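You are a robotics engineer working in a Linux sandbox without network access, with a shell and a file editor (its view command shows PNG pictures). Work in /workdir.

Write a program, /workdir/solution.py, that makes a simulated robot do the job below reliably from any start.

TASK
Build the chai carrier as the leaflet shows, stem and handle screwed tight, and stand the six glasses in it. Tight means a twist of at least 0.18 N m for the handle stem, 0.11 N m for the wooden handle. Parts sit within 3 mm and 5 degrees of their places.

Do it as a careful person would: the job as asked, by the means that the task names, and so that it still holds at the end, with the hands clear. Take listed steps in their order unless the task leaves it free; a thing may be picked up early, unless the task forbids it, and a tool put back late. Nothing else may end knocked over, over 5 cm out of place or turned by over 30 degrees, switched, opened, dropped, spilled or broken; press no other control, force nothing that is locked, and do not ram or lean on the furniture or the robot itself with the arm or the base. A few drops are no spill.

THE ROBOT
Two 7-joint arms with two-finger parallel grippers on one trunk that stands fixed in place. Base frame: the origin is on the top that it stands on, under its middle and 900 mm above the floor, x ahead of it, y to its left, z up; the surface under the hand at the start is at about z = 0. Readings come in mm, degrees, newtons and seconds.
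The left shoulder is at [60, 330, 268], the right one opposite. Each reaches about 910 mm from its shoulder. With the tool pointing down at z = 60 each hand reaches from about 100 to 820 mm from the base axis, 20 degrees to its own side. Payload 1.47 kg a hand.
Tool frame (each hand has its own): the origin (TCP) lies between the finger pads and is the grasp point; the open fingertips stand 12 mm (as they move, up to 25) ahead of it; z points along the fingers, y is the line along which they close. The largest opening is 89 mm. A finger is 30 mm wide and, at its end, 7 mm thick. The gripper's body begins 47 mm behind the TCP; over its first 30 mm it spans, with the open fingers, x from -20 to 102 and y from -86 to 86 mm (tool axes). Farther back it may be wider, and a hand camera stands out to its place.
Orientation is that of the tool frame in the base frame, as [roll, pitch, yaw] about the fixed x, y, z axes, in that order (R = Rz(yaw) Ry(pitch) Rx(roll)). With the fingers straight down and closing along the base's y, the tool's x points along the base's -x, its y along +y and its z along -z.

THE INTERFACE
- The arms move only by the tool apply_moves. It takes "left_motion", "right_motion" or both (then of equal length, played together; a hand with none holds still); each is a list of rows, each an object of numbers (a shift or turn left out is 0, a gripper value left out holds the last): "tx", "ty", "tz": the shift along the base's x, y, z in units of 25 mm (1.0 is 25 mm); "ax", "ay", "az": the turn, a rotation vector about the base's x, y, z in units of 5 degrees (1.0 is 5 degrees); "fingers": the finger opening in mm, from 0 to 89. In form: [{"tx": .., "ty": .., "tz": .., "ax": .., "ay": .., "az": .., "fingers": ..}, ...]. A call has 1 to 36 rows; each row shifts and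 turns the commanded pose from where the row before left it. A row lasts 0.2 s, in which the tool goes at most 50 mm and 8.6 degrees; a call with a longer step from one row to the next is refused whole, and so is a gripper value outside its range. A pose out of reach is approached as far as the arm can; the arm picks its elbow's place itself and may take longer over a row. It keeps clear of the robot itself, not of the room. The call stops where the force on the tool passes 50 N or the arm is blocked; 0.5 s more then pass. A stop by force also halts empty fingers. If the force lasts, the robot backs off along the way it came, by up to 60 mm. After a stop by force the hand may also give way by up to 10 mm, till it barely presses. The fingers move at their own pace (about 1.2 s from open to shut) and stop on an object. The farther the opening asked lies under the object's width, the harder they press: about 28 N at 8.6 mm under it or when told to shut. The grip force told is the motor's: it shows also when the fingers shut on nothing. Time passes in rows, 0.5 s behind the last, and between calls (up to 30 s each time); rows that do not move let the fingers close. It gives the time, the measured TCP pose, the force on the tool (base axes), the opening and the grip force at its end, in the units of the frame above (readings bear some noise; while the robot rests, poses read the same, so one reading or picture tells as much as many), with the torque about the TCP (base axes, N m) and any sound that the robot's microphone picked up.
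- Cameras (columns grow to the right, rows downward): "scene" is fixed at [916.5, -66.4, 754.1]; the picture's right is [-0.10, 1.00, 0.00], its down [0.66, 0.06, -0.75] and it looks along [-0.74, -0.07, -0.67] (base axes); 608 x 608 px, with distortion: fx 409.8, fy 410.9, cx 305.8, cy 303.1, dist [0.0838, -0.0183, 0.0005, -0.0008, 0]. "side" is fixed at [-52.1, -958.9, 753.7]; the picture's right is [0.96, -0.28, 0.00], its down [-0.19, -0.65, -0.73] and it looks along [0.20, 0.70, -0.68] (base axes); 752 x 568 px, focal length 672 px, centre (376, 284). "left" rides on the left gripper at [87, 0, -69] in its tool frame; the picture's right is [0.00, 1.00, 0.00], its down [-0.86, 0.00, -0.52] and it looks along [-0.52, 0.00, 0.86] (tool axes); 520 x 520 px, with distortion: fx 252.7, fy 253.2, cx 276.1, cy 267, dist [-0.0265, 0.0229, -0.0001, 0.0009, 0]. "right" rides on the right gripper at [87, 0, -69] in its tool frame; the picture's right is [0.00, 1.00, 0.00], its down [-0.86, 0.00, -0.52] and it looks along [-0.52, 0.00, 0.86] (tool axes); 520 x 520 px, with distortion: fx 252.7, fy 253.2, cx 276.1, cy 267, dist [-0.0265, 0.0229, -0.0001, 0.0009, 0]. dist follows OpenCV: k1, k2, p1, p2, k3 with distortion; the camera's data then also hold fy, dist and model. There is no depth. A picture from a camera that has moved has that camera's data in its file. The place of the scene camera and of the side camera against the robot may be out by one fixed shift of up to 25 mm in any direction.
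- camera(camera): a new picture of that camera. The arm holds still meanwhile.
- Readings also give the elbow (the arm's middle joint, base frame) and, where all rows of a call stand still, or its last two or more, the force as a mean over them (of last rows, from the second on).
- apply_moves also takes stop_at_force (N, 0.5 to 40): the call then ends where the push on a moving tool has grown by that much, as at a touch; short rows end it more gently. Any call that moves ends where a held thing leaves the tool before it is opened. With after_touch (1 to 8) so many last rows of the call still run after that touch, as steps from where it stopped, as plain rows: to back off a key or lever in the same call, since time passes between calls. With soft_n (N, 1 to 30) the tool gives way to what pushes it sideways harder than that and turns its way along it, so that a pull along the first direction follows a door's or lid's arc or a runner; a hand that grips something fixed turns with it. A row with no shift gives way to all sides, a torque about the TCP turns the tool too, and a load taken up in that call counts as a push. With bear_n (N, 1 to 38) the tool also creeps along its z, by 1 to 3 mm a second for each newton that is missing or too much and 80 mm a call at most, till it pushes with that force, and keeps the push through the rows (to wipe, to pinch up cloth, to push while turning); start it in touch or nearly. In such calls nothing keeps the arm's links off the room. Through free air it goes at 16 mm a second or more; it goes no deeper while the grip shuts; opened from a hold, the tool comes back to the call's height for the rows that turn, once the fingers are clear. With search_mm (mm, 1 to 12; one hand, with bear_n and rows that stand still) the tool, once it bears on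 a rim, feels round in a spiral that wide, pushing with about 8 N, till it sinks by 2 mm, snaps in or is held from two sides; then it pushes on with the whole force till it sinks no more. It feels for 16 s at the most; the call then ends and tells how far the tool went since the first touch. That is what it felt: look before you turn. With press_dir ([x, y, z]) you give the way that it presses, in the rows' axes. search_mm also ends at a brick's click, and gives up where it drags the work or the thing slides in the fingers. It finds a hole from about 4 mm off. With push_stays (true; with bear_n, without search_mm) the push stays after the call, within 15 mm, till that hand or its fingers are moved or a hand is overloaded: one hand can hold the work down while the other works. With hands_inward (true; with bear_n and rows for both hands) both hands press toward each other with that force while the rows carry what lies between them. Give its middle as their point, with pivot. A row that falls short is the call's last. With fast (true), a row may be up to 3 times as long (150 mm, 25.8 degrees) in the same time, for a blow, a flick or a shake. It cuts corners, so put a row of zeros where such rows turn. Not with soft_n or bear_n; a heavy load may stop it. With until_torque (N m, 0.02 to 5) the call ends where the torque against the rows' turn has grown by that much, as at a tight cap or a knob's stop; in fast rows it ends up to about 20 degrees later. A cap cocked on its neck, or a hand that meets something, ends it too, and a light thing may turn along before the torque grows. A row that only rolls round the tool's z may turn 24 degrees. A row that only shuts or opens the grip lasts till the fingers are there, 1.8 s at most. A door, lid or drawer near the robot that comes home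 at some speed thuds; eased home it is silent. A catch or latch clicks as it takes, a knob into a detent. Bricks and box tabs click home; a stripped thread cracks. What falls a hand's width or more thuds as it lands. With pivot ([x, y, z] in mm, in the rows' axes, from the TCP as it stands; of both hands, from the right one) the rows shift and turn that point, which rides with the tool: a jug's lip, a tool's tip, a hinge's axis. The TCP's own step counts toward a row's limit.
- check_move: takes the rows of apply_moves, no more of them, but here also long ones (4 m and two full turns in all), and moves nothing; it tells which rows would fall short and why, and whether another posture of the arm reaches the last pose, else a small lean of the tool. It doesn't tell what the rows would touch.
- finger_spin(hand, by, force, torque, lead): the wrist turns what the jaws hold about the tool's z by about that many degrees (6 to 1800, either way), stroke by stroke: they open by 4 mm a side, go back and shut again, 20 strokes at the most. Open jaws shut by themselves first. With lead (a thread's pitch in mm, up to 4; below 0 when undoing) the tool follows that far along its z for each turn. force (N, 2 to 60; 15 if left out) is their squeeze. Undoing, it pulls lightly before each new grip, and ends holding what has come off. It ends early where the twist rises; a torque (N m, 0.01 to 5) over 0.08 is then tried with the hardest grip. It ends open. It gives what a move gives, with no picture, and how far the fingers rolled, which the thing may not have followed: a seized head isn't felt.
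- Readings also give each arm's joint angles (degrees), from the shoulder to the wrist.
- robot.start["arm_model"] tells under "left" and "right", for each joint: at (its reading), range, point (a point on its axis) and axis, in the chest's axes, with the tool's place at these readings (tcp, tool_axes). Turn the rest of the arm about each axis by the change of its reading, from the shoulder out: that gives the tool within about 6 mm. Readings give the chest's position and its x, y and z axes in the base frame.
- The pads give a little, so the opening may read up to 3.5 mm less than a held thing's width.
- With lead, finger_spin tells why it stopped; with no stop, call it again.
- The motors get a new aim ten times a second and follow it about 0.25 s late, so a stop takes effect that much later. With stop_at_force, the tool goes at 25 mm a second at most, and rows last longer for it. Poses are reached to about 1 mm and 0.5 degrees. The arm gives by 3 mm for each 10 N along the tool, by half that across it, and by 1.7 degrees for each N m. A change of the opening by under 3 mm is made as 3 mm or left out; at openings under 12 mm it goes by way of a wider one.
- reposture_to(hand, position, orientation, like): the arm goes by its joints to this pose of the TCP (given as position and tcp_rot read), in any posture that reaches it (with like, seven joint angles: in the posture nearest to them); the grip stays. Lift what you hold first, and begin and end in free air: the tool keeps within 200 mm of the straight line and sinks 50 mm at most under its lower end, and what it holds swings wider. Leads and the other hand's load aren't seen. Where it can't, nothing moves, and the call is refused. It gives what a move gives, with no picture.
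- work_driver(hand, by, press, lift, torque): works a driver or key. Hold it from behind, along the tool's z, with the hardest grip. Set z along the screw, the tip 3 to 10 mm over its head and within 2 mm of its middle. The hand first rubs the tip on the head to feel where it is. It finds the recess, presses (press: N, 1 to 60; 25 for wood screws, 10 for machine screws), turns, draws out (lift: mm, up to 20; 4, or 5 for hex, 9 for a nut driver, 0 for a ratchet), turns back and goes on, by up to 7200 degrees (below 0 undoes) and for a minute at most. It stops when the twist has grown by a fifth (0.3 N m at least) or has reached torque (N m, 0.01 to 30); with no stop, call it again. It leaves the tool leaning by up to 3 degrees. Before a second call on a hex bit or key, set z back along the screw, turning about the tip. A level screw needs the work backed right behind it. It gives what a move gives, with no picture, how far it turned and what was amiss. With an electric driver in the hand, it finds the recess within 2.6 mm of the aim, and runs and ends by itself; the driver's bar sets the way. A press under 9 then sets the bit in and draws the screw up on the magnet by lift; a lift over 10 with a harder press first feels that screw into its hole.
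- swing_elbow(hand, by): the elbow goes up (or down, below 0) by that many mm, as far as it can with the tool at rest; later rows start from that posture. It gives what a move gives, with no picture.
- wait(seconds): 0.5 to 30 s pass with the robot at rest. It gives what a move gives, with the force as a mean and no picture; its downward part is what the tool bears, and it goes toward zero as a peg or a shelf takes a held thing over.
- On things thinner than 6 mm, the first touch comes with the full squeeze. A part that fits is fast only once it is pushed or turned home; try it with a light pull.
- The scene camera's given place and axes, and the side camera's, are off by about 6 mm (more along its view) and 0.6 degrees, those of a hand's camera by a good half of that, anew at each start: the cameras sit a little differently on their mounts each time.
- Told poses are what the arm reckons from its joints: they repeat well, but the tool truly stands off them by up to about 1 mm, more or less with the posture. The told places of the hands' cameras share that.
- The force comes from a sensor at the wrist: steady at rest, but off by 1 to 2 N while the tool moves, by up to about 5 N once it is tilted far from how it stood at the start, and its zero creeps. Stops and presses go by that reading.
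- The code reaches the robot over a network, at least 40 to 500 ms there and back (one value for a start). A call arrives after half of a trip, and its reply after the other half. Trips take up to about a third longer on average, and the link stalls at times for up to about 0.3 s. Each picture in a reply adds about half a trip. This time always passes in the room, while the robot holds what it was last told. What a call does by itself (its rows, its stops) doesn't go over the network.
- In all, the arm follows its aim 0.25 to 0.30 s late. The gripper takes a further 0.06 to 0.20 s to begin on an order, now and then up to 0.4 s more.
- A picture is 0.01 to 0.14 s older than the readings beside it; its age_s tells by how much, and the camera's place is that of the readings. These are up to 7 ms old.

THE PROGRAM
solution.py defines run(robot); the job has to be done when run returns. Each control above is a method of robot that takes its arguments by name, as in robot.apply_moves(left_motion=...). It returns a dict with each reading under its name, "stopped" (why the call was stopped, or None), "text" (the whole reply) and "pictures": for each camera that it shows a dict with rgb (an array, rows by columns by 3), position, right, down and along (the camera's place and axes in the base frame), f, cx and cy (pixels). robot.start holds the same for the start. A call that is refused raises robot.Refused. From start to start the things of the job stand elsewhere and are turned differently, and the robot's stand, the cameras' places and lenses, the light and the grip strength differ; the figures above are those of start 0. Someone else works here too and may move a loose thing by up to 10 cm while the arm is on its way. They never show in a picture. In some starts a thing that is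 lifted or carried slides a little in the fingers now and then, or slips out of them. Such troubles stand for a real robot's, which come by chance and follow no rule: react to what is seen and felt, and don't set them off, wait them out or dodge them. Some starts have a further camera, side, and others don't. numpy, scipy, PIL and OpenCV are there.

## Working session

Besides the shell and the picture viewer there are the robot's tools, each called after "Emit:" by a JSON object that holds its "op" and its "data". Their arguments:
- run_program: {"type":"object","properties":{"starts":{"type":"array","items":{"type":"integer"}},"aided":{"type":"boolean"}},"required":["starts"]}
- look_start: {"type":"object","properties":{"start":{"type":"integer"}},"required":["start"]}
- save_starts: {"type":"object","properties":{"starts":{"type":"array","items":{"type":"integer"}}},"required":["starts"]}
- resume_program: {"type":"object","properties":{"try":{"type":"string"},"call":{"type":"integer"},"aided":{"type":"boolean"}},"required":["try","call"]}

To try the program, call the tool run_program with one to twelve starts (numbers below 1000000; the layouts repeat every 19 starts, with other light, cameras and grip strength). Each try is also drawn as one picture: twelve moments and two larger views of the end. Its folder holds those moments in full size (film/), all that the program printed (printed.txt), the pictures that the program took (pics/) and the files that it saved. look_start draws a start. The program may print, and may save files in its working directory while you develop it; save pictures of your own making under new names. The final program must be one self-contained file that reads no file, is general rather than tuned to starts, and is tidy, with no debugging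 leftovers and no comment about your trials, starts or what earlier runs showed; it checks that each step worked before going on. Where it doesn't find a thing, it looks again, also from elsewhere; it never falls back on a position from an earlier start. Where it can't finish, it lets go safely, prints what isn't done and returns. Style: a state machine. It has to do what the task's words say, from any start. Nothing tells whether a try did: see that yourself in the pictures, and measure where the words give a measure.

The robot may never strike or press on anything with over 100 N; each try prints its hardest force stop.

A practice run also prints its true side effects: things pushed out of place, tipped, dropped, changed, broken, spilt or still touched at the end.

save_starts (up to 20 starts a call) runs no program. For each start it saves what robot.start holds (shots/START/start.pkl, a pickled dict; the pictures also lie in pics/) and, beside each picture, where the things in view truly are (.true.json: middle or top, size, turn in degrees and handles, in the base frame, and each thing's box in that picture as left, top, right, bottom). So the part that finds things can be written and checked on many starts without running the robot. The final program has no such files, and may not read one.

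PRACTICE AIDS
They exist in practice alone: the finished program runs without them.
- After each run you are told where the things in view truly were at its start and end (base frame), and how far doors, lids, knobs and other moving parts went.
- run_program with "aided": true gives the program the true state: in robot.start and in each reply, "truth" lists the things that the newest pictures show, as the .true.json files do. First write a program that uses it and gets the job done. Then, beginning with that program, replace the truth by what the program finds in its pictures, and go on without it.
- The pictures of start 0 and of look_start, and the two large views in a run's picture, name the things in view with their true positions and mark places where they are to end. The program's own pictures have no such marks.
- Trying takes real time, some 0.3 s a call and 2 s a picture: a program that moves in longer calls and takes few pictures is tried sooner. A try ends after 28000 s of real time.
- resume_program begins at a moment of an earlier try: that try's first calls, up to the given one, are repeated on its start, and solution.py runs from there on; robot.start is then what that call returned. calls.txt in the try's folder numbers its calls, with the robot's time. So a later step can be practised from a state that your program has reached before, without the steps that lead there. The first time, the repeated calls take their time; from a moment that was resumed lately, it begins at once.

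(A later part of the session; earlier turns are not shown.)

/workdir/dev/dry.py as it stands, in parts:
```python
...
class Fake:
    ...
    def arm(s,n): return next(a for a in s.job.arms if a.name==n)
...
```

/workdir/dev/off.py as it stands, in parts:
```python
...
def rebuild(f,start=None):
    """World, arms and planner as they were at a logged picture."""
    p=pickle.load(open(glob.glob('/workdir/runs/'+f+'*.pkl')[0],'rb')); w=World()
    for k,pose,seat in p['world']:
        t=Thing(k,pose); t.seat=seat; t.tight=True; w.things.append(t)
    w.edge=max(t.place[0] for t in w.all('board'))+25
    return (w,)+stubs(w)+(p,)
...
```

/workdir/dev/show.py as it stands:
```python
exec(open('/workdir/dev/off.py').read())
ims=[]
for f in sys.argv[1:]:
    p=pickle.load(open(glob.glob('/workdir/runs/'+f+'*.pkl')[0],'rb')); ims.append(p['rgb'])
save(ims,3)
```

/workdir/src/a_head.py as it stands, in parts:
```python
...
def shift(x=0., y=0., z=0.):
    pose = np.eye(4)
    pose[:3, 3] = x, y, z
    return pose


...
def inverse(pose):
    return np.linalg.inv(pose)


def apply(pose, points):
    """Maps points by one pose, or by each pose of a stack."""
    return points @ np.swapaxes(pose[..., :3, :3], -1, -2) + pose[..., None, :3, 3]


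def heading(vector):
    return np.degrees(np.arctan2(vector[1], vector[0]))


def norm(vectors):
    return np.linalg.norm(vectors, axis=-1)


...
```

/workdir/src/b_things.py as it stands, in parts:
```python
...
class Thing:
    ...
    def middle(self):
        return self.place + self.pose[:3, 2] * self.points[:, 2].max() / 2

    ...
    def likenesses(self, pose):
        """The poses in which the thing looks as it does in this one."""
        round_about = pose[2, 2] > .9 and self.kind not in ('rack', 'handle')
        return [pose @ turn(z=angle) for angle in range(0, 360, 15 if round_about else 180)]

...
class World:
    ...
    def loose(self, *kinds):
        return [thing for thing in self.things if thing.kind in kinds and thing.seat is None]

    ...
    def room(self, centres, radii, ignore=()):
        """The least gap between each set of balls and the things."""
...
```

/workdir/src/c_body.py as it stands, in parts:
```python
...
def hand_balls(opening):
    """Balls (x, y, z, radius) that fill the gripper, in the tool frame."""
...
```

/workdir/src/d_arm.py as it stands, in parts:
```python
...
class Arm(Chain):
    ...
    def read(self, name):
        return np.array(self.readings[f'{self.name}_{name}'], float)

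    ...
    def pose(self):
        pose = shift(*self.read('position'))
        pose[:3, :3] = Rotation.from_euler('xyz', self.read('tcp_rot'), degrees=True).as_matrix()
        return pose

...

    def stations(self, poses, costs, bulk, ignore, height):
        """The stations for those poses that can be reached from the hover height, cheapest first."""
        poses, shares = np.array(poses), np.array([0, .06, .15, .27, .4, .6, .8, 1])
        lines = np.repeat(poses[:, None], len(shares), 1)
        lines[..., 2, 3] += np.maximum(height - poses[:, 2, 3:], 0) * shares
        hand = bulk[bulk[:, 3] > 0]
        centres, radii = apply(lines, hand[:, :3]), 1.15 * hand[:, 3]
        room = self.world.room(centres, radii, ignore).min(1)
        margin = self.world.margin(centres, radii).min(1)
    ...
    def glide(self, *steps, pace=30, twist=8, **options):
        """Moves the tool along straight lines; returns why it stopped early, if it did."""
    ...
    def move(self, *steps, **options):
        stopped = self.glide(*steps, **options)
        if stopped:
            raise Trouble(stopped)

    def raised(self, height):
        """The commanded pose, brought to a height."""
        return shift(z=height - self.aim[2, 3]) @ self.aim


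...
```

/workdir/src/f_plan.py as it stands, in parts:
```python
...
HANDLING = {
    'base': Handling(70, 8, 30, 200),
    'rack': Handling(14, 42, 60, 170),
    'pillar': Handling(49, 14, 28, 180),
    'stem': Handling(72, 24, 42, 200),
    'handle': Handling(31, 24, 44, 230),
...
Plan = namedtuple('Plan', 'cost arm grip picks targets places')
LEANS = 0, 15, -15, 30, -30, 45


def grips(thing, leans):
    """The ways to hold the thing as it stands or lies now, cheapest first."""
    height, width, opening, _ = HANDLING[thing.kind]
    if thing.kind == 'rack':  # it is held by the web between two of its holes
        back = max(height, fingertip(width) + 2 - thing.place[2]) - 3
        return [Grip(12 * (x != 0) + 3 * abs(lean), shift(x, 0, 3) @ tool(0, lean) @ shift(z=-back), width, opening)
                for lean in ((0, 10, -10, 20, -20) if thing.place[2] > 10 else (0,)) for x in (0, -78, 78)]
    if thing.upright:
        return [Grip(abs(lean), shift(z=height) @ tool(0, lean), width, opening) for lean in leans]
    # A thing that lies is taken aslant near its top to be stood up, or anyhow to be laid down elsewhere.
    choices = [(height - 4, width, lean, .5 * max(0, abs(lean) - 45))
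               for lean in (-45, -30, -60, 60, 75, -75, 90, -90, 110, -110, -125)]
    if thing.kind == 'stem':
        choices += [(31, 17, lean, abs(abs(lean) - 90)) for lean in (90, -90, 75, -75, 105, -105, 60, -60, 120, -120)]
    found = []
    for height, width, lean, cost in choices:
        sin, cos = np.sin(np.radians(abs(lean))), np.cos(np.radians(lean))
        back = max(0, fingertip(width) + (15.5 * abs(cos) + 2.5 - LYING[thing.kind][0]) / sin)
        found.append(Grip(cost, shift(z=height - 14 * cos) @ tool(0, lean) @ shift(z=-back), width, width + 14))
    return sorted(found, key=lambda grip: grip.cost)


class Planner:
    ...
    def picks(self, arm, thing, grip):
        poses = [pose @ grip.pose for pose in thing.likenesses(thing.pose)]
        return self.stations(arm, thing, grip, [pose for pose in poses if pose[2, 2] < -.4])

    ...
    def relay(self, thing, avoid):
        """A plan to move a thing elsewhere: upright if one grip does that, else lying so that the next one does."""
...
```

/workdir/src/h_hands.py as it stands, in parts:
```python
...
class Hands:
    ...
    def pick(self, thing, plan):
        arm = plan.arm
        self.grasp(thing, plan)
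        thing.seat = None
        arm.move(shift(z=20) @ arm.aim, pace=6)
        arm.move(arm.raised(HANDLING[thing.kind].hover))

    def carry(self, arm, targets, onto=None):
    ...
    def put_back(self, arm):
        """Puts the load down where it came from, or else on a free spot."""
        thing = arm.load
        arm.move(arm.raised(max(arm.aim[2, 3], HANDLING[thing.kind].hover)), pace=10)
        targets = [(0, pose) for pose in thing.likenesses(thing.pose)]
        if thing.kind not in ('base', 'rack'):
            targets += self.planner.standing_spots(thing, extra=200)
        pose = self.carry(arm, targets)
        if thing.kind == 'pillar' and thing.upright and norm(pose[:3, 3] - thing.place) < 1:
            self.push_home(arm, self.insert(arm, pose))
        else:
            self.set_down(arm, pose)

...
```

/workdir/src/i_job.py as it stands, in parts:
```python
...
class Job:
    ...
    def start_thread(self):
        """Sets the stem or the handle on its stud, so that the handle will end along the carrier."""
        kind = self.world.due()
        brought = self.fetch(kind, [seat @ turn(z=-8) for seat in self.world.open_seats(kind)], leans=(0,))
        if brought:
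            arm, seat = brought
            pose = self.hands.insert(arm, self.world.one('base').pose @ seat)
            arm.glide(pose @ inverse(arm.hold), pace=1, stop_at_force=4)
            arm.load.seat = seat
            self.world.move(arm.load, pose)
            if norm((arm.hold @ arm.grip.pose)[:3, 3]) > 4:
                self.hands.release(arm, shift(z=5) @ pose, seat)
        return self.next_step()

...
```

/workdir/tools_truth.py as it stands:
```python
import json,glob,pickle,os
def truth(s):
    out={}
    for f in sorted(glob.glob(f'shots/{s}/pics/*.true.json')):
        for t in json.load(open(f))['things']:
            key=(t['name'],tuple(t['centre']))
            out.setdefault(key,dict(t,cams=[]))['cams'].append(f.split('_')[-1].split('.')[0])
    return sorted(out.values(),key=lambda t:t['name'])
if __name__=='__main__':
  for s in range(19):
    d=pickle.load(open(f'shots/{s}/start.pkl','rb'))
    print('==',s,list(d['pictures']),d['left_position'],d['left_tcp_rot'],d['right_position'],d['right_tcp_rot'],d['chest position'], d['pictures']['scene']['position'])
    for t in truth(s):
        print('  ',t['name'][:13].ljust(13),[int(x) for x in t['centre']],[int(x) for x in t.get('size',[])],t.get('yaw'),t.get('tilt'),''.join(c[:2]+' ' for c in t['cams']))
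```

```bash
cd /workdir; for s in 95 97 99 100 101 102 103 104 105 106; do echo == $s $(grep "screwed handle" runs/026_start$s/log.txt | cut -c9-70); grep -A4 "stop_at_force': 4" runs/026_start$s/moves.txt | tail -5 | sed 's/apply_moves//; s/ q \[.*\] / /; s/{.*}//' | cut -c1-110| head -4; done
```

```text
== 95 screwed handle turned 1434 yaw -8 -> -2 T [-0.05, 0.05, 0.19]
 893.5  right 9  [ 275.9 -198.4  175.8] w 24.1 F [-0.4  0.1 -0.1] T [-0.01, -0.02, 0.01] stopped in row 5 (rig
 895.0  right 3  [ 276.1 -198.5  175.8] w 24.1 F [ 0.4 -0.1 -0.5] T [-0.03, -0.02, 0.01]  
 899.3  right 15  [ 276.1 -198.7  175.3] w 44.0 F [ 0.4  0.2 -0.4] T [-0.02, 0.08, 0.01]  
 901.0  right 1  [ 276.  -198.7  175.8] w 24.1 F [ 0.7 -0.3 -0.4] T [-0.05, -0.01, 0.01]  
== 97 screwed handle turned 1464 yaw -8 -> -32 T [0.02, 0.07, 0.16]
 689.6  right 9  [ 303.6 -237.2  178.7] w 24.1 F [ 0.8 -0.5 -0.6] T [-0.02, 0.01, 0.01] stopped in row 3 (righ
 691.0  right 3  [ 303.4 -237.1  179.2] w 24.1 F [ 1.1 -1.  -0.6] T [-0.03, -0.01, -0.01]  
 695.2  right 15  [ 302.7 -237.1  178.6] w 44.0 F [ 0.  -0.2  0. ] T [0.01, 0.01, 0.0]  
 696.8  right 1  [ 303.6 -237.7  178.7] w 24.1 F [ 2.9 -2.6  0.1] T [-0.04, -0.03, 0.0]  
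== 99 screwed handle turned 1433 yaw -8 -> -1 T [-0.03, -0.06, 0.16
 830.6  right 9  [202.5 -84.3 177.7] w 24.0 F [-0.3  0.4 -0.1] T [-0.05, -0.06, 0.0] stopped in row 5 (right h
 835.0  right 15  [203.3 -84.7 177.8] w 43.9 F [-0.5  0.4 -0.4] T [-0.08, -0.08, -0.02]  
 836.4  right 1  [202.9 -84.7 177.6] w 24.0 F [-2.5  0.7  0. ] T [-0.02, -0.02, -0.01]  
 839.2  right 9  [202.7 -85.9 177. ] w 24.0 F [-4.2 -2.9  1.1] T [-0.02, -0.09, 0.01]  
== 100 screwed handle turned 1436 yaw -8 -> -4 T [-0.01, -0.06, 0.17
 642.4  right 9  [219.4 -54.4 176.2] w 23.9 F [-0.8  0.1  1.8] T [-0.07, -0.1, -0.01] stopped in row 5 (right 
 644.3  right 6  [219.5 -54.3 176. ] w 23.9 F [-0.6  0.5  1.6] T [-0.01, -0.05, -0.03]  
 648.4  right 15  [219.5 -54.  176.5] w 44.1 F [-0.7  0.3  1.6] T [-0.03, -0.1, -0.01]  
 649.9  right 1  [219.5 -54.1 176.5] w 23.9 F [-0.2  0.1  1.6] T [-0.01, -0.09, 0.0]  
== 101 screwed handle turned 1436 yaw -8 -> -4 T [-0.11, 0.13, 0.16]
 735.1  right 9  [ 265.2 -111.1  175.4] w 24.0 F [0.5 1.2 0.5] T [-0.1, 0.11, 0.01] stopped in row 6 (right ha
 739.4  right 15  [ 265.1 -111.3  175.3] w 44.0 F [0.4 0.9 0.1] T [-0.13, 0.08, 0.01]  
 741.3  right 1  [ 265.  -111.2  175.6] w 24.0 F [0.3 0.9 0.3] T [-0.13, 0.1, 0.01]  
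 744.1  right 9  [ 264.8 -112.9  174.8] w 24.0 F [ 0.1 -5.4  3.1] T [-0.23, 0.12, 0.01]  
== 102 screwed handle turned 1438 yaw -8 -> -6 T [0.11, -0.09, 0.19]
 789.8  right 9  [ 304.3 -205.9  176.7] w 24.0 F [-0.9 -0.5 -0.6] T [0.08, 0.02, 0.01] stopped in row 5 (right
 791.2  right 3  [ 304.5 -206.   176.6] w 24.0 F [-3.4 -0.5 -0.2] T [0.14, -0.01, 0.02]  
 795.5  right 15  [ 305.3 -206.3  176.8] w 44.2 F [-0.4 -0.6 -1. ] T [0.08, -0.06, 0.01]  
 797.2  right 1  [ 304.8 -206.4  176.5] w 24.0 F [-2.6  0.4 -0.6] T [0.11, -0.01, 0.01]  
== 103 screwed handle turned 1450 yaw -8 -> -18 T [0.02, 0.09, 0.18]
 668.6  right 9  [ 283.  -196.5  176. ] w 23.9 F [ 6.5  0.8 -2.2] T [0.03, 0.14, 0.01] stopped in row 6 (right
 669.8  right 3  [ 282.7 -196.5  177. ] w 23.9 F [ 5.   0.5 -0.1] T [-0.02, -0.01, -0.01]  
 674.8  right 15  [ 280.8 -196.9  175.9] w 43.9 F [0.9 0.3 0.9] T [-0.03, 0.14, 0.0]  
 676.2  right 1  [ 282.2 -197.8  176.2] w 23.9 F [ 5.7 -3.9  0.7] T [-0.05, 0.13, 0.0]  
== 104 screwed handle turned 1430 yaw 172 -> -177 T [-0.1, 0.1, 0.18
 857.4  right 9  [ 294.  -251.4  176.8] w 24.0 F [0.9 0.5 0.2] T [-0.12, 0.08, 0.02] stopped in row 5 (right h
 860.2  right 9  [ 293.3 -251.3  175.9] w 24.0 F [ 1.  -3.1  1.3] T [-0.25, 0.14, 0.01]  
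 865.0  right 15  [ 294.  -250.4  175.8] w 44.2 F [ 0.8  1.3 -0.2] T [-0.18, 0.11, 0.01]  
 866.8  right 1  [ 294.2 -250.8  175.9] w 24.0 F [ 2.4 -1.  -0.3] T [-0.16, 0.09, 0.01]  
== 105 screwed handle turned 1434 yaw -8 -> -2 T [0.19, -0.02, 0.17]
 644.7  right 9  [ 304.8 -239.8  175.9] w 24.1 F [-0.5 -0.7  0. ] T [0.11, -0.06, -0.01] stopped in row 5 (rig
 646.0  right 3  [ 304.9 -239.9  175.9] w 24.1 F [-0.6 -0.9 -0.2] T [0.15, -0.11, 0.0]  
 650.3  right 15  [ 304.1 -240.3  175.9] w 43.9 F [-0.3 -1.1 -0.3] T [0.15, -0.05, -0.01]  
 651.8  right 1  [ 304.6 -240.4  176.1] w 24.1 F [ 1.7 -2.2 -0.5] T [0.09, -0.1, 0.0]  
== 106 screwed handle turned 1435 yaw -8 -> -3 T [0.01, 0.01, 0.16]
 801.6  right 9  [ 287.7 -193.1  175.6] w 24.0 F [-0.8  0.8 -0.3] T [-0.01, 0.0, -0.01] stopped in row 4 (righ
 802.9  right 3  [ 288.2 -193.2  175.5] w 24.0 F [ 0.8 -0.1 -0.1] T [-0.05, 0.01, 0.0]  
 807.1  right 15  [ 287.8 -193.7  176. ] w 44.0 F [0.  0.2 0. ] T [-0.02, 0.0, -0.02]  
 809.0  right 1  [ 287.9 -193.6  175.9] w 24.0 F [ 2.7 -1.2 -0.1] T [-0.04, -0.04, -0.01]  
```

```bash
cd /workdir; sed -n '/grasp rack/,$p' runs/026_start96/log.txt | cut -c1-190 | head -30; t=$(grep -m1 "grasp rack" runs/026_start96/log.txt | awk '{print $1}'); awk -v t=$t '$1>t && $1<t+22' runs/026_start96/moves.txt | cut -c1-200
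```

```text
 263.7 grasp rack[ 221. -336.   23.] plan(102,right,g72)
 269.8   picture 28 grasp
 269.8   follow rack[ 221. -336.   23.] moved [1.1 1.9] true-est [-0. -2.  0.] yaw -91.0 est 88.8 tilt 0 score 0.60 seen 0.98
 275.7   grasped w 44.0 hold [-72.1   0.   40. ] F [0.4 0.  0. ] q [-39.1 -21.5  -3.1 175.2  21.2  41.6  31.3]
 282.2   picture 29 inspect
 282.2   inspect [-72.1   0.   40. ] w 42.8 true-est(tool) [-1.5 -2.3 -0.9] tilt 14 est tilt 0.2 
 287.3   lowered 7.1 SLID [ 0.6 -0.4] F [ 0.3 -0.2  0.5]
 298.6   PECKS [ 0.6 -1.1]
 309.6   PECKS None
 311.3   picture 30 inspect
 311.3   inspect [-69.7  -0.   46.7] w 42.8 true-est(tool) [-3.7 -2.2 -8.6] tilt 10 est tilt 0.3 MISSED
 316.4   lowered -3.6 SLID [ 0.2 -0.2] F [ 0.6 -0.3 -1.1]
 325.0   PECKS [-0.6 -1. ]
 328.3   PECKS None
 330.0   picture 31 inspect
 330.0   inspect [-70.9  -0.   43.3] w 43.2 true-est(tool) [-2.  -2.  -6.2] tilt 9 est tilt 0.2 MISSED
 335.1   lowered -2.9 SLID [-0.3  0.6] F [ 0.6  0.  -0.8]
 344.4   PECKS None
 346.1 TROUBLE in insert : the rack does not go in
 346.1 recover
 346.1 put_back right
 354.2 TROUBLE in lower : the rack met something on its way down
 354.2 recover
 354.2 put_back right
 360.6 TROUBLE in lower : the rack met something on its way down
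 360.6 recover
 360.6 put_back right
 368.2   lowered 11.3 SLID [-0.7 -0.2] F [ 0.3  0.3 -1.5]
 374.4 survey
 390.0   follow base[217. -34.  39.] moved [-0.1 -1.5] true-est [-0.3  2.1 -0. ] yaw 179.0 est -1.3 tilt 0 score 0.57 seen 1.00
 266.3 apply_moves right 1 {} [298.1 -34.9 170.6] w 59.6 F [ 0.3 -0.4  0. ] T [0.05, 0.07, -0.01] q [ 42.8  -2.1   0.3 128.3  15.1  69.2  37.1]  
 268.1 reposture_to right 0 {} [ 330.4 -285.5  192.5] w 59.6 F [ 0.3  0.1 -0.2] T [-0.01, 0.07, 0.03] q [ -1.4 -25.2  -0.6 146.3  14.2  73.9  38.8]  
 269.8 reposture_to right 0 {} [ 218.3 -417.6  170.3] w 59.6 F [ 0.2  0.1 -0.4] T [0.01, 0.04, 0.02] q [-45.  -48.   -2.2 164.2  13.1  78.4  41.2]  
 271.8 apply_moves right 5 {} [ 220.5 -415.4   74.8] w 59.6 F [ 0.2  0.2 -0.4] T [-0.01, 0.04, 0.02] q [-42.1 -33.3  -2.  173.6  16.8  54.9  35.8]  
 274.2 apply_moves right 9 {'stop_at_force': 7} [ 219.9 -415.4   32.9] w 59.6 F [ 0.2  0.1 -0.2] T [0.0, 0.03, 0.01] q [-39.1 -21.6  -3.2 175.4  21.2  41.7  31.3]  
 275.7 apply_moves right 1 {} [ 220.7 -416.2   32.8] w 44.0 F [0.4 0.  0. ] T [-0.04, 0.01, -0.02] q [-39.1 -21.5  -3.1 175.2  21.2  41.6  31.3]  
 277.1 apply_moves right 4 {} [ 220.  -415.8   52. ] w 44.0 F [-0.8 -0.3 -8. ] T [-0.63, -0.51, 0.1] q [-40.6 -29.1  -2.5 175.9  18.7  47.   33.6]  
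 278.6 apply_moves right 4 {} [ 219.6 -415.7  169.8] w 44.0 F [ 0.3  0.2 -1.5] T [-0.1, 0.04, 0.01] q [-43.8 -48.1  -2.3 164.3  12.8  78.3  41.8]  
 280.5 reposture_to right 0 {} [ 330.3 -284.5  191.9] w 44.0 F [ 0.3 -0.2 -1.3] T [-0.02, 0.01, 0.02] q [ -1.  -25.5  -0.5 146.6  14.   73.5  39.4]  
 282.2 reposture_to right 0 {} [298.5 -35.3 169.4] w 42.8 F [ 0.6 -0.3 -1.3] T [0.04, 0.0, -0.01] q [ 40.8  -2.2   2.2 128.6  15.1  68.9  36.9]  
 283.8 apply_moves right 3 {} [298.  -44.5 138.6] w 42.8 F [ 0.5 -0.4 -1. ] T [0.05, 0.0, 0.0] q [ 40.2  -0.7   2.2 132.4  15.4  63.8  35.1]  
```

Emit:
{"op": "look_start", "data": {"start": 96}}

```text
clock: 0.0
left_position: [422.4, 253.6, 316.0]
left_tcp_rot: [-179.9, -0.1, -179.9]
left_wrist_force: [0.0, 0.0, 0.0]
left_torque: [0.0, 0.0, 0.0]
left_gripper_width: 88.8
left_finger_force: 0.2
left_joint angles: [74.2, -35.0, -47.1, 122.0, -24.8, 84.1, -144.3]
left_elbow: [59.3, 474.0, 529.1]
right_position: [365.8, -140.4, 338.5]
right_tcp_rot: [-179.9, 0.0, -179.8]
right_wrist_force: [0.0, 0.0, 0.0]
right_torque: [0.0, 0.0, 0.0]
right_gripper_width: 88.8
right_finger_force: 0.1
right_joint angles: [60.8, -25.3, -22.7, 121.1, -9.7, 82.7, -138.8]
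right_elbow: [38.1, -411.0, 554.0]
chest position: [-0.1, -0.0, 267.9]
chest axes: [[1.0, 0.0004, 0.0], [-0.0004, 1.0, 0.0], [0.0, 0.0, 1.0]]
pictures: runs/027_start96/pics/000_scene.png, runs/027_start96/pics/000_right.png, runs/027_start96/pics/000_left.png, runs/027_start96/pics/000_side.png
```

View /workdir/runs/027_start96/pics/000_side.png

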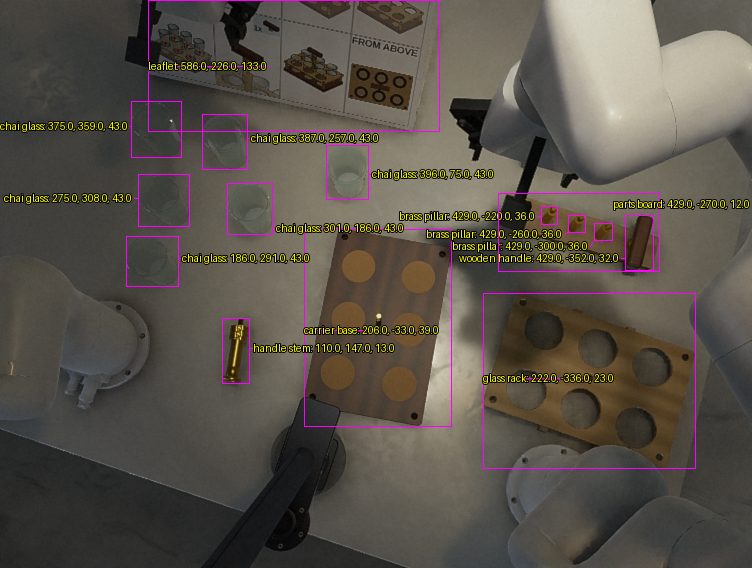

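View /workdir/runs/027_start96/pics/000_scene.png

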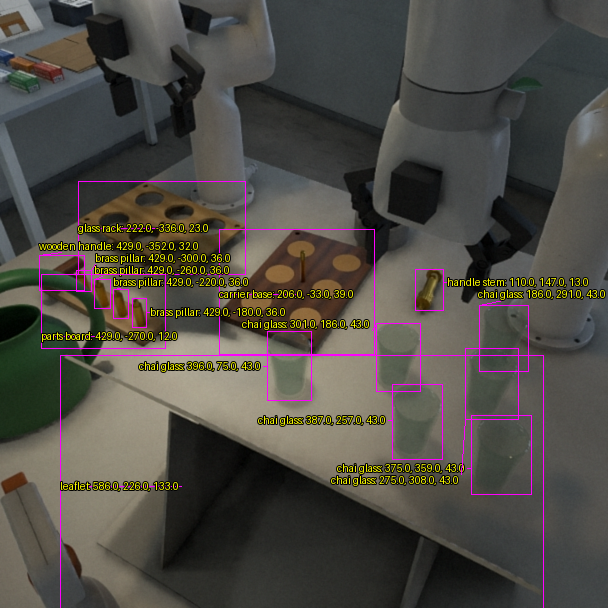

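```bash
cd /workdir; cat dev/dry.py; cat dev/why.py; cat dev/off.py
```

```text
# kinematic dry run of the whole job: no pictures, no forces.  dry.py SEED...   (seed<19: true layout; else scattered)
exec(open('/workdir/dev/off.py').read()); sys.path.insert(0,'/workdir'); os.chdir('/workdir')
from tools_truth import truth
np.set_printoptions(precision=0); import warnings; warnings.simplefilter('ignore')
V=int(os.environ.get('V',0)); FAULT=os.environ.get('F','')
def fill(w,T):
    for t in T:
        if t['name'] not in KINDS: continue
        k=KINDS[t['name']]; P=true_pose(t); w.things.append(Thing(k,P))
        if k=='rack': w.things.append(Thing('rest',P@shift(z=-20)))
        if k in('pillar','handle'): w.things.append(Thing('board',shift(*P[:2,3])@turn(z=90))); w.edge=P[0,3]+25
def gap(t,others):
    p=apply(t.pose,np.concatenate([rims(q,96) for q in t.pieces])); p=np.r_[p,p*(1,1,0)+(0,0,8),p*(1,1,0)+(0,0,22)]
    return min(o.distance(p).min() for o in others if o is not t)
def scatter(w,t,rng,trunk,pose,g):
    for _ in range(3000):
        t.pose=pose(); m=t.middle
        if gap(t,w.things+trunk)>g and m[0]>15 and norm(m[:2])>120: return True
class Fake:
    class Refused(Exception): pass
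    def __init__(s,n):
        s.start=pickle.load(open(f'/workdir/shots/{n%19}/start.pkl','rb')); s.t=0; s.width={'left':0,'right':0}
    def arm(s,n): return next(a for a in s.job.arms if a.name==n)
    def reply(s,a,q,w=None,stopped=None):
        P=a.poses(q[None])[0]; n=a.name
        return {n+'_position':P[:3,3],n+'_tcp_rot':Rotation.from_matrix(P[:3,:3]).as_euler('xyz',degrees=True),n+'_joint angles':q,n+'_gripper_width':a.opening if w is None else w,'stopped':stopped}
    def reposture_to(s,hand,position,orientation,like):
        a=s.arm(hand); P=shift(*position); P[:3,:3]=Rotation.from_euler('xyz',orientation,degrees=True).as_matrix()
        q,ok=a.solve(P[None],np.array([like])); s.t+=1+abs(q[0]-a.posture).max()/40
        if not ok[0]: raise s.Refused('ik')
        return s.reply(a,q[0])
    def follow(s,k):
        n='left' if 'left_motion' in k else 'right'; a=s.arm(n); q=a.posture[None]; P=a.aim.copy(); w=a.opening
        for r in k[n+'_motion']:
            if 'fingers' in r: w=max(r['fingers'],s.width[n]); s.t+=.8; continue
            P[:3,3]+=[25*r[x] for x in('tx','ty','tz')]; P[:3,:3]=turn(*[5*r[x] for x in('ax','ay','az')])[:3,:3]@P[:3,:3]; s.t+=.2
            q2,ok=a.solve(P[None],q,6)
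            if abs(q2-q).max()>40 or norm(a.poses(q2)[0][:3,3]-P[:3,3])>2 or a.clearance(q2,a.bulk(w),[])[0,2]<-14: return a,q[0],w,False
            q=q2
        return a,q[0],w,True
    def apply_moves(s,**k): a,q,w,ok=s.follow(k); s.t+=1; return s.reply(a,q,w)
    def check_move(s,**k): return {'text':'' if s.follow(k)[3] else 'fall short'}
def d(t): return f"{t.kind}{t.middle[:2]}{'' if t.upright else '_'}"
def play(seed):
    r=Fake(seed); j=r.job=Job(r); w=j.world; fill(w,truth(seed%19)); rng=np.random.default_rng(seed); ev=[]; trunk=j.arms[0].trunk
    def say(*a):
        ev.append(' '.join(map(str,a)))
        if V: print('  ',ev[-1])
    if seed>=19:
        movable=w.loose('glass','stem'); w.things=[t for t in w.things if t not in movable]; b=w.one('base'); B=b.pose.copy()
        def bp():
            P=shift(rng.uniform(190,310),B[1,3]+rng.uniform(-30,60))@turn(z=rng.choice([0,90,90])+rng.normal()*12)
            return P if apply(P,b.points)[:,0].max()<w.edge-30 else shift(-999)
        if not scatter(w,b,rng,trunk,bp,6): b.pose=B
        for t in movable: t.pose=shift(2000); w.things.append(t)
        for t in w.loose('glass','stem'):
            xy=lambda:(rng.uniform(20,w.edge-25),rng.uniform(-330,330))
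            scatter(w,t,rng,trunk,(lambda:shift(*xy())) if t.kind=='glass' else (lambda:lying('stem',xy(),rng.uniform(0,360))),30)
    E=j.eyes; E.look=lambda a:setattr(r,'t',r.t+1); E.follow=lambda v,t,*a,**k:t.pose; E.follow_carrier=E.shows=lambda *a,**k:True; E.newcomers=E.inspect=lambda *a,**k:False
    def survey():
        r.t+=50
        for a in j.arms: a.park()
        return j.next_step() if w.built('pillar') else j.clear_site
    j.survey=survey; H=j.hands; faults=[FAULT] if FAULT else []
    g0=H.grasp; H.gauge=lambda a,pose:H.lower(a,shift(z=6)@shift(*9*a.aim[:3,1])@pose)
    def grasp(t,plan):
        r.width[plan.arm.name]=min(plan.grip.width,plan.grip.opening); g0(t,plan)
        if plan.cost>130 or V: say('grasp',d(t),plan.arm.name,'cost %.0f'%plan.cost,'grip %.0f'%plan.grip.cost,plan.arm.posture if V else '')
    H.grasp=grasp; p0=H.pick
    def pick(t,plan):
        p0(t,plan)
        if t.kind in faults and rng.random()<(.3 if t.kind in('glass','pillar') else 1):
            faults.remove(t.kind); c=t.place[:2].copy() if rng.random()<.7 else w.one('base').place[:2]; plan.arm.load=None; r.width[plan.arm.name]=0
            def xy():
                p=c+rng.normal(size=2)*60; return min(p[0],w.edge+20),p[1]
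            scatter(w,t,rng,trunk,lambda:lying(t.kind,xy(),rng.uniform(0,360)),2); say('DROP',d(t)); raise Trouble('dropped')
    H.pick=pick
    def screw(a):
        say('screw room',a.load.kind,a.name,a.roll_room(1),a.roll_room(-1)) if a.roll_room(1)+a.roll_room(-1)<270 or V else 0
        a.load.tight=True; r.t+=70
    H.screw=screw; s0=H.release
    def release(a,pose,seat=None):
        t=a.load; s0(a,pose,seat)
        if seat is None or V: say('put',d(t))
    H.release=release
    import io,contextlib; o=io.StringIO(); t0=time.time(); j.MOST_TROUBLES=4; j.MOST_STEPS=40
    with contextlib.redirect_stdout(o): pass
    P=print; out=[]
    globals()['print']=lambda *a,**k:(P(*a,**k) if a and a[0]=='  ' else out.append(' '.join(map(str,a))))
    try: j.run()
    finally: globals()['print']=P
    ok=w.due() is None
    print(seed,'OK ' if ok else 'FAIL','sim %.0f cpu %.0f'%(r.t,time.time()-t0),'; '.join(ev[:14]) if not V else '',j.troubles or '','' if ok else out[0],flush=True); return j
if __name__=='__main__':
    for a in sys.argv[1:]:
        for s in (range(*map(int,a.split(':'))) if ':' in a else [int(a)]): play(s)
__name__='x'
exec(open('/workdir/dev/dry.py').read())
r0=Arm.route; n=[0]
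def route(s,goal,detour):
    t=time.time()
    try: return r0(s,goal,detour)
    except Refusal:
        Q=np.linspace(s.posture,goal,12); print('  ','ROUTE',s.name,s.load and s.load.kind,s.posture,goal,s.pose[:3,3],s.poses(Q[-1:])[0][:3,3],'\n',s.clearance(Q,s.bulk(s.opening,s.load,s.hold),[s.load],s.other.posture).T); n[0]+=1
        if n[0]>1: raise KeyboardInterrupt
        raise
Arm.route=route
c0=Arm.reaches
def reaches(s,pose):
    r=c0(s,pose)
    if not r:
        a,q,w,ok=s.robot.follow({s.name+'_motion':s.rows([pose],30,8)[0]}); print('  ','SHORT',s.name,s.load and s.load.kind,s.posture,q,s.poses(q[None])[0][:3,3],pose[:3,3],pose[:3,2].round(2)*100,s.clearance(q[None],s.bulk(w),[])); n[0]+=1
        if n[0]>2: raise KeyboardInterrupt
    return r
Arm.reaches=reaches
for s in sys.argv[1:]:
    n[0]=0; print('==',s)
    try: play(int(s))
    except KeyboardInterrupt: pass
# offline harness: loads the source parts and makes views from saved pictures
import glob,pickle,time,sys,os
exec(''.join(open(f).read() for f in sorted(glob.glob('/workdir/src/*.py'))))
np.set_printoptions(precision=1,suppress=True,linewidth=190)
KINDS={'carrier base':'base','glass rack':'rack','brass pillar':'pillar','chai glass':'glass','handle stem':'stem','wooden handle':'handle'}
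HALF={'base':39,'rack':3,'pillar':30,'glass':42.5,'handle':16,'stem':45}
def true_pose(t):
    k=KINDS[t['name']]; c=np.array(t['centre'],float)
    if t['tilt']>60 and k in('stem','pillar','glass'): return lying(k,c,t['yaw'])
    return shift(*c)@turn(z=t['yaw'])@shift(z=-HALF[k])
class FakeArm:
    def __init__(s,n): s.name=n; s.mount=np.eye(4); s.load=None
def mkview(p,arms):
    a=arms[p['arm']]; a.pose=p['tool']; a.opening=p['w']; a.load=p['load'] and Thing(p['load'],np.eye(4)); a.hold=p['hold']
    v=View(p,a); v.p=p; v.truth=[Thing(KINDS[t['name']],true_pose(t)) for t in p['truth'] or [] if t['name'] in KINDS]; return v
def load(d,pat='p*.pkl'):
    out=[]
    for f in sorted(glob.glob(d+'/'+pat)):
        p=pickle.load(open(f,'rb')); p['tag']=os.path.basename(f)[5:-4]; p['file']=f; out.append(p)
    return out
def draw(v,things,img=None,s=2,held=False,col=(255,0,255)):
    im=cv2.resize(v.p['rgb'] if img is None else np.dstack([(img*255).astype(np.uint8)]*3),None,fx=s,fy=s,interpolation=cv2.INTER_CUBIC)
    for t in things:
        for q in v.edges(t,0,held)[1]:
            x,y=np.round((q+.5)*s-.5).astype(int); im[y:y+1+(s>2),x:x+1+(s>2)]=col
    return im
def save(ims,n=3,f='/tmp/m.png'):
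    ims=list(ims)
    while len(ims)%n: ims.append(np.zeros_like(ims[0]))
    cv2.imwrite(f,np.vstack([np.hstack(ims[i:i+n]) for i in range(0,len(ims),n)])[:,:,::-1])
class Stub: pass
def rebuild(f,start=None):
    """World, arms and planner as they were at a logged picture."""
    p=pickle.load(open(glob.glob('/workdir/runs/'+f+'*.pkl')[0],'rb')); w=World()
    for k,pose,seat in p['world']:
        t=Thing(k,pose); t.seat=seat; t.tight=True; w.things.append(t)
    w.edge=max(t.place[0] for t in w.all('board'))+25
    return (w,)+stubs(w)+(p,)
def stubs(w,s=0):
    r=Stub(); r.start=pickle.load(open(f'/workdir/shots/{s}/start.pkl','rb')); rd=dict(r.start)
    arms=[Arm(r,n,rd,w) for n in('right','left')]; arms[0].other,arms[1].other=arms[1],arms[0]
    for a in arms: rd[a.name+'_joint angles']=a.PARK
    return arms,Planner(w,arms)
```

```bash
cd /workdir; sed -n '/EVENT/,$p' runs/026_start98/log.txt | cut -c1-330 | head -16; ls runs/026_start98/*.pkl | tail -3
```

```text
 604.1   EVENT apply_moves stopped in row 5 (left hand): the held thing left the tool; the commanded pose is now the measured one [] [110.6 136.8 234.4]
 604.1 TROUBLE in stand_glass : stopped in row 5 (left hand): the held thing left the tool; the commanded pose is now the measured one
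 604.1 recover
 604.1 survey
 622.0   follow deck[273.   2.  31.] moved [ 2.1 -1. ]  score 0.59 seen 1.00
 644.4   follow deck[275.   1.  31.] moved [-0.8  0.3]  score 0.56 seen 1.00
 644.4   parts True base[274.   1.  39.] rack[274.   1.  59.]* stem[274.   1. 107.]* pillar[ 347. -116.   36.]* pillar[346. 120.  36.]* pillar[ 203. -117.   36.]* pillar[202. 119.  36.]* glass[230.   1.  58.]* glass[318.   2.  58.]* handle[ 429. -352.   32.] glass[188. 170.  24.]_ glass[375. 276.  42.] glass[360. 396.  42.] glas
 644.4 stand_glass
 644.4 grasp glass[236. 228.  42.] plan(47,left,g15)
 659.8   picture 47 grasp
 659.8   follow glass[236. 228.  42.] moved [0.9 0.2] true-est [-2.4 -1.2  0.5] yaw 127.0 est 13.5 tilt 0 score 0.36 seen 1.00
 667.2   grasped w 57.2 hold [19.6  0.  73.8] F [ 0.1 -0.3  0.2] q [ 40.  -32.2   0.5 172.5 -14.7  50.2 -40.7]
 673.0   picture 48 carry
 673.0   follow deck[274.   1.  31.] moved [ 1.  -1.2]  score 0.68 seen 0.50
 680.5   lowered 1.3  [-0.1 -0.6] F [-0.2 -0.6  0. ]
 684.4   picture 49 confirm
runs/026_start98/p072_sweep.pkl
runs/026_start98/p073_sweep.pkl
runs/026_start98/p074_sweep.pkl
```

```bash
cd /workdir; export OMP_NUM_THREADS=1 OPENBLAS_NUM_THREADS=1; cat > dev/g1.py <<'E'
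exec(open('/workdir/dev/off.py').read())
w,arms,pl,p=rebuild('026_start98/p074')
g=[t for t in w.loose('glass') if not t.upright][0]; print(g.middle,g.pose[:3,2]*100,heading(g.pose[:,2]))
for gr in grips(g,()):
    out=[]
    for a in arms:
        poses=[P@gr.pose for P in g.likenesses(g.pose)]; poses=[P for P in poses if P[2,2]<-.4]
        b=hand_balls(gr.opening)
        rooms=[(round(float(w.room(apply(P[None],b[:,:3]),1.15*b[:,3],[g])[0]),1), round(float((apply(P,b[:,:3])[:,2]-1.15*b[:,3]).min()),1)) for P in poses]
        out.append([round(s.cost) for s in pl.picks(a,g,gr)])
    print(gr.cost,gr.pose[:3,3],rooms,out)
print(pl.relay(g,()))
print([ (t.kind,t.middle.round()) for t in w.things if t.kind in('glass','base')])
E
python dev/g1.py; python dev/show.py 026_start98/p069 026_start98/p070 026_start98/p071 >/dev/null
```

```text
[188.  169.6  24.4] [85.3 51.1 10.5] 30.94454678465217
0.0 [-4.1  0.  67.2] [(-6.1, 8.4)] [[], []]
0.0 [-2.1  0.  64.6] [(-6.1, 6.8)] [[], []]
7.5 [-4.2  0.  68.4] [(-3.8, 9.3)] [[], []]
7.5 [ 4.2  0.  68.4] [(-3.8, 9.3)] [[], []]
15.0 [ 2.6  0.  70.1] [(-7.0, 9.7)] [[], []]
15.0 [-2.6  0.  70.1] [(-7.0, 9.7)] [[], []]
22.5 [ 0.  0. 73.] [(-9.6, 7.9)] [[], []]
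22.5 [ 0.  0. 73.] [(-9.6, 7.9)] [[], []]
32.5 [ 3.4  0.  76.6] [(-13.4, 9.1)] [[], []]
32.5 [-3.4  0.  76.6] [(-13.4, 9.1)] [[], []]
40.0 [-4.4  0.  78. ] [(-16.3, 5.8)] [[], []]
None
[('base', array([275.,   1.,  39.])), ('glass', array([231.,   1.,  58.])), ('glass', array([319.,   2.,  58.])), ('glass', array([320., -76.,  58.])), ('glass', array([319.,  80.,  59.])), ('glass', array([232., -77.,  58.])), ('glass', array([188., 170.,  24.]))]
```

```bash
cd /workdir; python - <<'E'
import re
def sub(f,a,b):
    s=open(f).read(); assert s.count(a)==1,(f,a,s.count(a)); open(f,'w').write(s.replace(a,b))
sub('src/f_plan.py','''    choices = [(height - 4, width, lean, .5 * max(0, abs(lean) - 45))
               for lean in (-45, -30, -60, 60, 75, -75, 90, -90, 110, -110, -125)]
    if thing.kind == 'stem':
        choices += [(31, 17, lean, abs(abs(lean) - 90)) for lean in (90, -90, 75, -75, 105, -105, 60, -60, 120, -120)]
    found = []
    for height, width, lean, cost in choices:
''','''    choices = [(height - 4, width, 14, lean, .5 * max(0, abs(lean) - 45))
               for lean in (-45, -30, -60, 60, 75, -75, 90, -90, 110, -110, -125)]
    choices += [(height, width, play, side * lean, cost + abs(lean - 90) / 2)
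                for height, width, play, leans, cost in FLANKS[thing.kind] for lean in leans for side in (1, -1)]
    found = []
    for height, width, play, lean, cost in choices:
''')
sub('src/f_plan.py','width, width + 14))','width, width + play))')
sub('src/f_plan.py','''LEANS = 0, 15, -15, 30, -30, 45
''','''LEANS = 0, 15, -15, 30, -30, 45
# Further grips on a thing that lies: height on its axis, width there, play of the fingers, leans, cost.
FLANKS = {'pillar': [(30, 14, 8, (90, 120), 30), (16, 14, 8, (90, 120, 140), 35)],
          'stem': [(31, 17, 14, (90, 75, 105, 60, 120), 0), (18, 17, 10, (90, 120), 35)],
          'glass': [(42, 52, 8, (90, 75, 115), 30), (14, 46, 8, (90, 115, 135), 35)]}
''')
sub('src/h_hands.py','''        arm.move(shift(z=20) @ arm.aim, pace=6)
        arm.move(arm.raised(HANDLING[thing.kind].hover))
''','''        clear = arm.berth(thing) @ arm.aim
        arm.move(shift(z=3) @ arm.aim, shift(z=4) @ clear, shift(z=20) @ clear, pace=6)
        arm.move(arm.raised(HANDLING[thing.kind].hover))
''')
sub('src/h_hands.py','''        targets = [(0, pose) for pose in thing.likenesses(thing.pose)]
        if thing.kind not''','''        targets = [(0, pose) for pose in thing.likenesses(arm.berth(thing) @ thing.pose)]
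        if thing.kind not''')
sub('src/d_arm.py','''    def stations(self, poses, costs''','''    def berth(self, thing):
        """The shift that takes a thing well off the arms' columns before it is lifted past them."""
        ways = np.concatenate([apply(thing.pose, thing.points) - column.place for column in self.trunk[1:]])[:, :2]
        way = ways[norm(ways).argmin()]
        return shift(*way * max(0, 92 / norm(way) - 1))

    def stations(self, poses, costs''')
sub('src/i_job.py','''            arm.glide(pose @ inverse(arm.hold), pace=1, stop_at_force=4)
''','''            arm.glide(pose @ inverse(arm.hold), pace=1, stop_at_force=4)
            arm.move(shift(z=-1.5) @ arm.aim)
''')
E
export OMP_NUM_THREADS=1 OPENBLAS_NUM_THREADS=1; python dev/g1.py | tail -16 | cut -c1-200; (F=glass timeout 550 python dev/dry.py 0:19 > /tmp/d1.txt 2>&1 &) ; F=pillar timeout 550 python dev/dry.py 0:19 > /tmp/d2.txt 2>&1; sleep 5; cut -c1-220 /tmp/d1.txt /tmp/d2.txt
```

```text
30.0 [-0.4  0.  42. ] [(-16.2, 2.2)] [[], []]
32.5 [ 3.4  0.  76.6] [(-13.4, 9.1)] [[], []]
32.5 [-3.4  0.  76.6] [(-13.4, 9.1)] [[], []]
35.0 [ 1.3  0.  14. ] [(-12.0, -1.0)] [[], []]
35.0 [-1.3  0.  14. ] [(-12.0, -1.0)] [[], []]
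37.5 [ 3.7  0.  39.4] [(-17.6, 4.7)] [[], []]
37.5 [-3.7  0.  39.4] [(-17.6, 4.7)] [[], []]
40.0 [-4.4  0.  78. ] [(-16.3, 5.8)] [[], []]
42.5 [ 4.9  0.  45.6] [(-19.2, 4.6)] [[], []]
42.5 [-4.9  0.  45.6] [(-19.2, 4.6)] [[], []]
47.5 [ 5.7  0.  17.3] [(-3.0, 1.5)] [[], []]
47.5 [-5.7  0.  17.3] [(-3.0, 1.5)] [[], []]
57.5 [ 5.5  0.  18.4] [(-1.0, 2.5)] [[], []]
57.5 [-5.5  0.  18.4] [(-1.0, -20.0)] [[], []]
None
[('base', array([275.,   1.,  39.])), ('glass', array([231.,   1.,  58.])), ('glass', array([319.,   2.,  58.])), ('glass', array([320., -76.,  58.])), ('glass', array([319.,  80.,  59.])), ('glass', 
0 OK  sim 1041 cpu 29 put stem[185. 120.]_; put stem[275.  15.]; DROP glass[423. -44.]_; put glass[305. 105.]_; put glass[305.  30.] ['dropped'] 
1 OK  sim 1026 cpu 25 put base[218. -33.]; put stem[200. 135.]; DROP glass[ 281. -168.]_; put glass[230. 150.]; put handle[275. 165.] ['dropped'] 
2 FAIL sim 293 cpu 6 DROP glass[ 424. -299.]_ ['dropped', 'no grip moves the glass', 'no grip moves the glass', 'no grip moves the glass', 'no grip moves the glass'] Not done: pillar (4), rack (1), stem (1), glass (6), h
3 OK  sim 1091 cpu 31 put stem[110. -90.]_; put stem[ 125. -105.]; DROP glass[ 80. -93.]_; grasp glass[ 80. -93.]_ right cost 185 grip 30 ; put glass[335. 225.]_; put glass[305. 255.]; put handle[290. 240.] ['dropped'] 
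4 OK  sim 967 cpu 23 put stem[350. -75.]_; put stem[ 380. -120.]; DROP glass[248. 172.]_; put glass[290. 150.] ['dropped'] 
5 OK  sim 1002 cpu 26 put stem[380. 105.]_; put stem[335. 105.]; DROP glass[295. 284.]_; put glass[305. 135.]; put handle[260. 165.] ['dropped'] 
6 OK  sim 869 cpu 18 put stem[110. -75.]_; put stem[215. 105.]  
7 OK  sim 1037 cpu 24 put stem[140. 105.]_; put stem[170. 120.]; DROP glass[147.  -4.]_; put glass[305. 105.]_; put glass[245. 165.] ['dropped'] 
8 OK  sim 883 cpu 21 put base[ 274. -185.]; put stem[200. 135.]_; put stem[110. -90.]  
9 OK  sim 1037 cpu 21 put base[ 294. -251.]; put stem[245. 180.]; DROP glass[428.  91.]_; put glass[335.  60.]_; put glass[230.  30.] ['dropped'] 
10 FAIL sim 899 cpu 18 put base[ 305. -239.]; put stem[140. -60.]; DROP glass[ 129. -269.]_ ['dropped', 'no grip moves the glass', 'no grip moves the glass', 'no grip moves the glass', 'no grip moves the glass'] Not done
11 FAIL sim 871 cpu 18 put base[ 286. -195.]; put stem[110. -90.]; DROP glass[ 474. -119.]_ ['dropped', 'no grip moves the glass', 'no grip moves the glass', 'no grip moves the glass', 'no grip moves the glass'] Not done
12 OK  sim 1008 cpu 22 grasp stem[ 148. -223.]_ right cost 139 grip 15 ; put stem[410. -90.]_; put stem[215.  -0.]; DROP glass[ 409. -189.]_; put glass[305. 105.]_; put glass[245. 165.] ['dropped'] 
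13 OK  sim 993 cpu 19 put base[210. -91.]; put stem[410. -30.]; DROP glass[218. 316.]_; put glass[320. 135.] ['dropped'] 
14 OK  sim 858 cpu 21 put stem[305.  90.]_; put stem[110. -90.]  
15 OK  sim 981 cpu 21 put stem[170. 105.]; DROP glass[ 46. 173.]_; put glass[260. 150.]_; put glass[230. 135.] ['dropped'] 
16 OK  sim 1026 cpu 24 put stem[245. 180.]_; put stem[110. -45.]; DROP glass[277. 126.]_; put glass[320. 135.]_; put glass[245. 165.] ['dropped'] 
17 FAIL sim 878 cpu 17 put base[ 314. -244.]; put stem[155. 135.]; DROP glass[341. -55.]_ ['dropped', 'no grip moves the glass', 'no grip moves the glass', 'no grip moves the glass', 'no grip moves the glass'] Not done: 
0 OK  sim 931 cpu 23 put stem[185. 120.]_; put stem[275.  15.]; DROP pillar[ 374. -447.]_ ['dropped'] 
1 OK  sim 1050 cpu 27 put base[218. -33.]; put stem[200. 135.]; DROP pillar[ 281. -168.]_; put pillar[410. -75.]_; put handle[275. 165.] ['dropped'] 
2 OK  sim 966 cpu 16 put glass[260.  60.]; put base[ 308. -238.]; put stem[125. -90.]; DROP pillar[ 311. -455.]_ ['dropped'] 
3 OK  sim 1000 cpu 31 put stem[110. -90.]_; put stem[ 125. -105.]; DROP pillar[430. -87.]_; put handle[305. 240.] ['dropped'] 
4 FAIL sim 490 cpu 18 put stem[350. -75.]_; put stem[ 380. -120.]; DROP pillar[ 474. -381.]_ ['dropped', 'no grip moves the pillar', 'no grip moves the pillar', 'no grip moves the pillar', 'no grip moves the pillar'] Not
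5 OK  sim 966 cpu 25 put stem[380. 105.]_; put stem[335. 105.]; DROP pillar[ 472. -420.]_; put handle[305. 135.] ['dropped'] 
6 OK  sim 869 cpu 18 put stem[110. -75.]_; put stem[215. 105.]  
7 FAIL sim 497 cpu 15 put stem[140. 105.]_; put stem[170. 120.]; DROP pillar[ 370. -496.]_ ['dropped', 'no grip moves the pillar', 'no grip moves the pillar', 'no grip moves the pillar', 'no grip moves the pillar'] Not d
8 OK  sim 883 cpu 21 put base[ 274. -185.]; put stem[200. 135.]_; put stem[110. -90.]  
9 OK  sim 917 cpu 16 put base[ 294. -251.]; put stem[245. 180.]; DROP pillar[ 358. -485.]_ ['dropped'] 
10 FAIL sim 502 cpu 13 put base[ 305. -239.]; put stem[140. -60.]; DROP pillar[ 178. -281.]_ ['dropped', 'no grip moves the pillar', 'no grip moves the pillar', 'no grip moves the pillar', 'no grip moves the pillar'] Not
11 OK  sim 1064 cpu 26 put base[ 286. -195.]; put stem[110. -90.]; DROP pillar[ 397. -346.]_; put glass[410.   0.]; put glass[155. -15.]; put glass[110.  60.]; grasp pillar[ 397. -346.]_ right cost 181 grip 60 ; put pill
12 OK  sim 982 cpu 20 grasp stem[ 148. -223.]_ right cost 139 grip 15 ; put stem[410. -90.]_; put stem[215.  -0.]; DROP pillar[ 158. -221.]_; grasp pillar[ 158. -221.]_ right cost 146 grip 45 ; put pillar[410. 135.]_ ['d
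13 FAIL sim 490 cpu 14 put base[210. -91.]; put stem[410. -30.]; DROP pillar[ 474. -375.]_ ['dropped', 'no grip moves the pillar', 'no grip moves the pillar', 'no grip moves the pillar', 'no grip moves the pillar'] Not d
14 OK  sim 858 cpu 21 put stem[305.  90.]_; put stem[110. -90.]  
15 OK  sim 929 cpu 17 put stem[170. 105.]; DROP pillar[ 342. -339.]_ ['dropped'] 
16 FAIL sim 527 cpu 16 put stem[245. 180.]_; put stem[110. -45.]; DROP pillar[ 474. -327.]_ ['dropped', 'no grip moves the pillar', 'no grip moves the pillar', 'no grip moves the pillar', 'no grip moves the pillar'] Not 
17 OK  sim 932 cpu 15 put base[ 314. -244.]; put stem[155. 135.]; DROP pillar[ 301. -591.]_ ['dropped'] 
18 OK  sim 1047 cpu 26 put glass[305.  45.]; put stem[215.  90.]_; put stem[245. 150.]; DROP pillar[ 374. -296.]_; put pillar[350. 360.]_ ['dropped'] 
```

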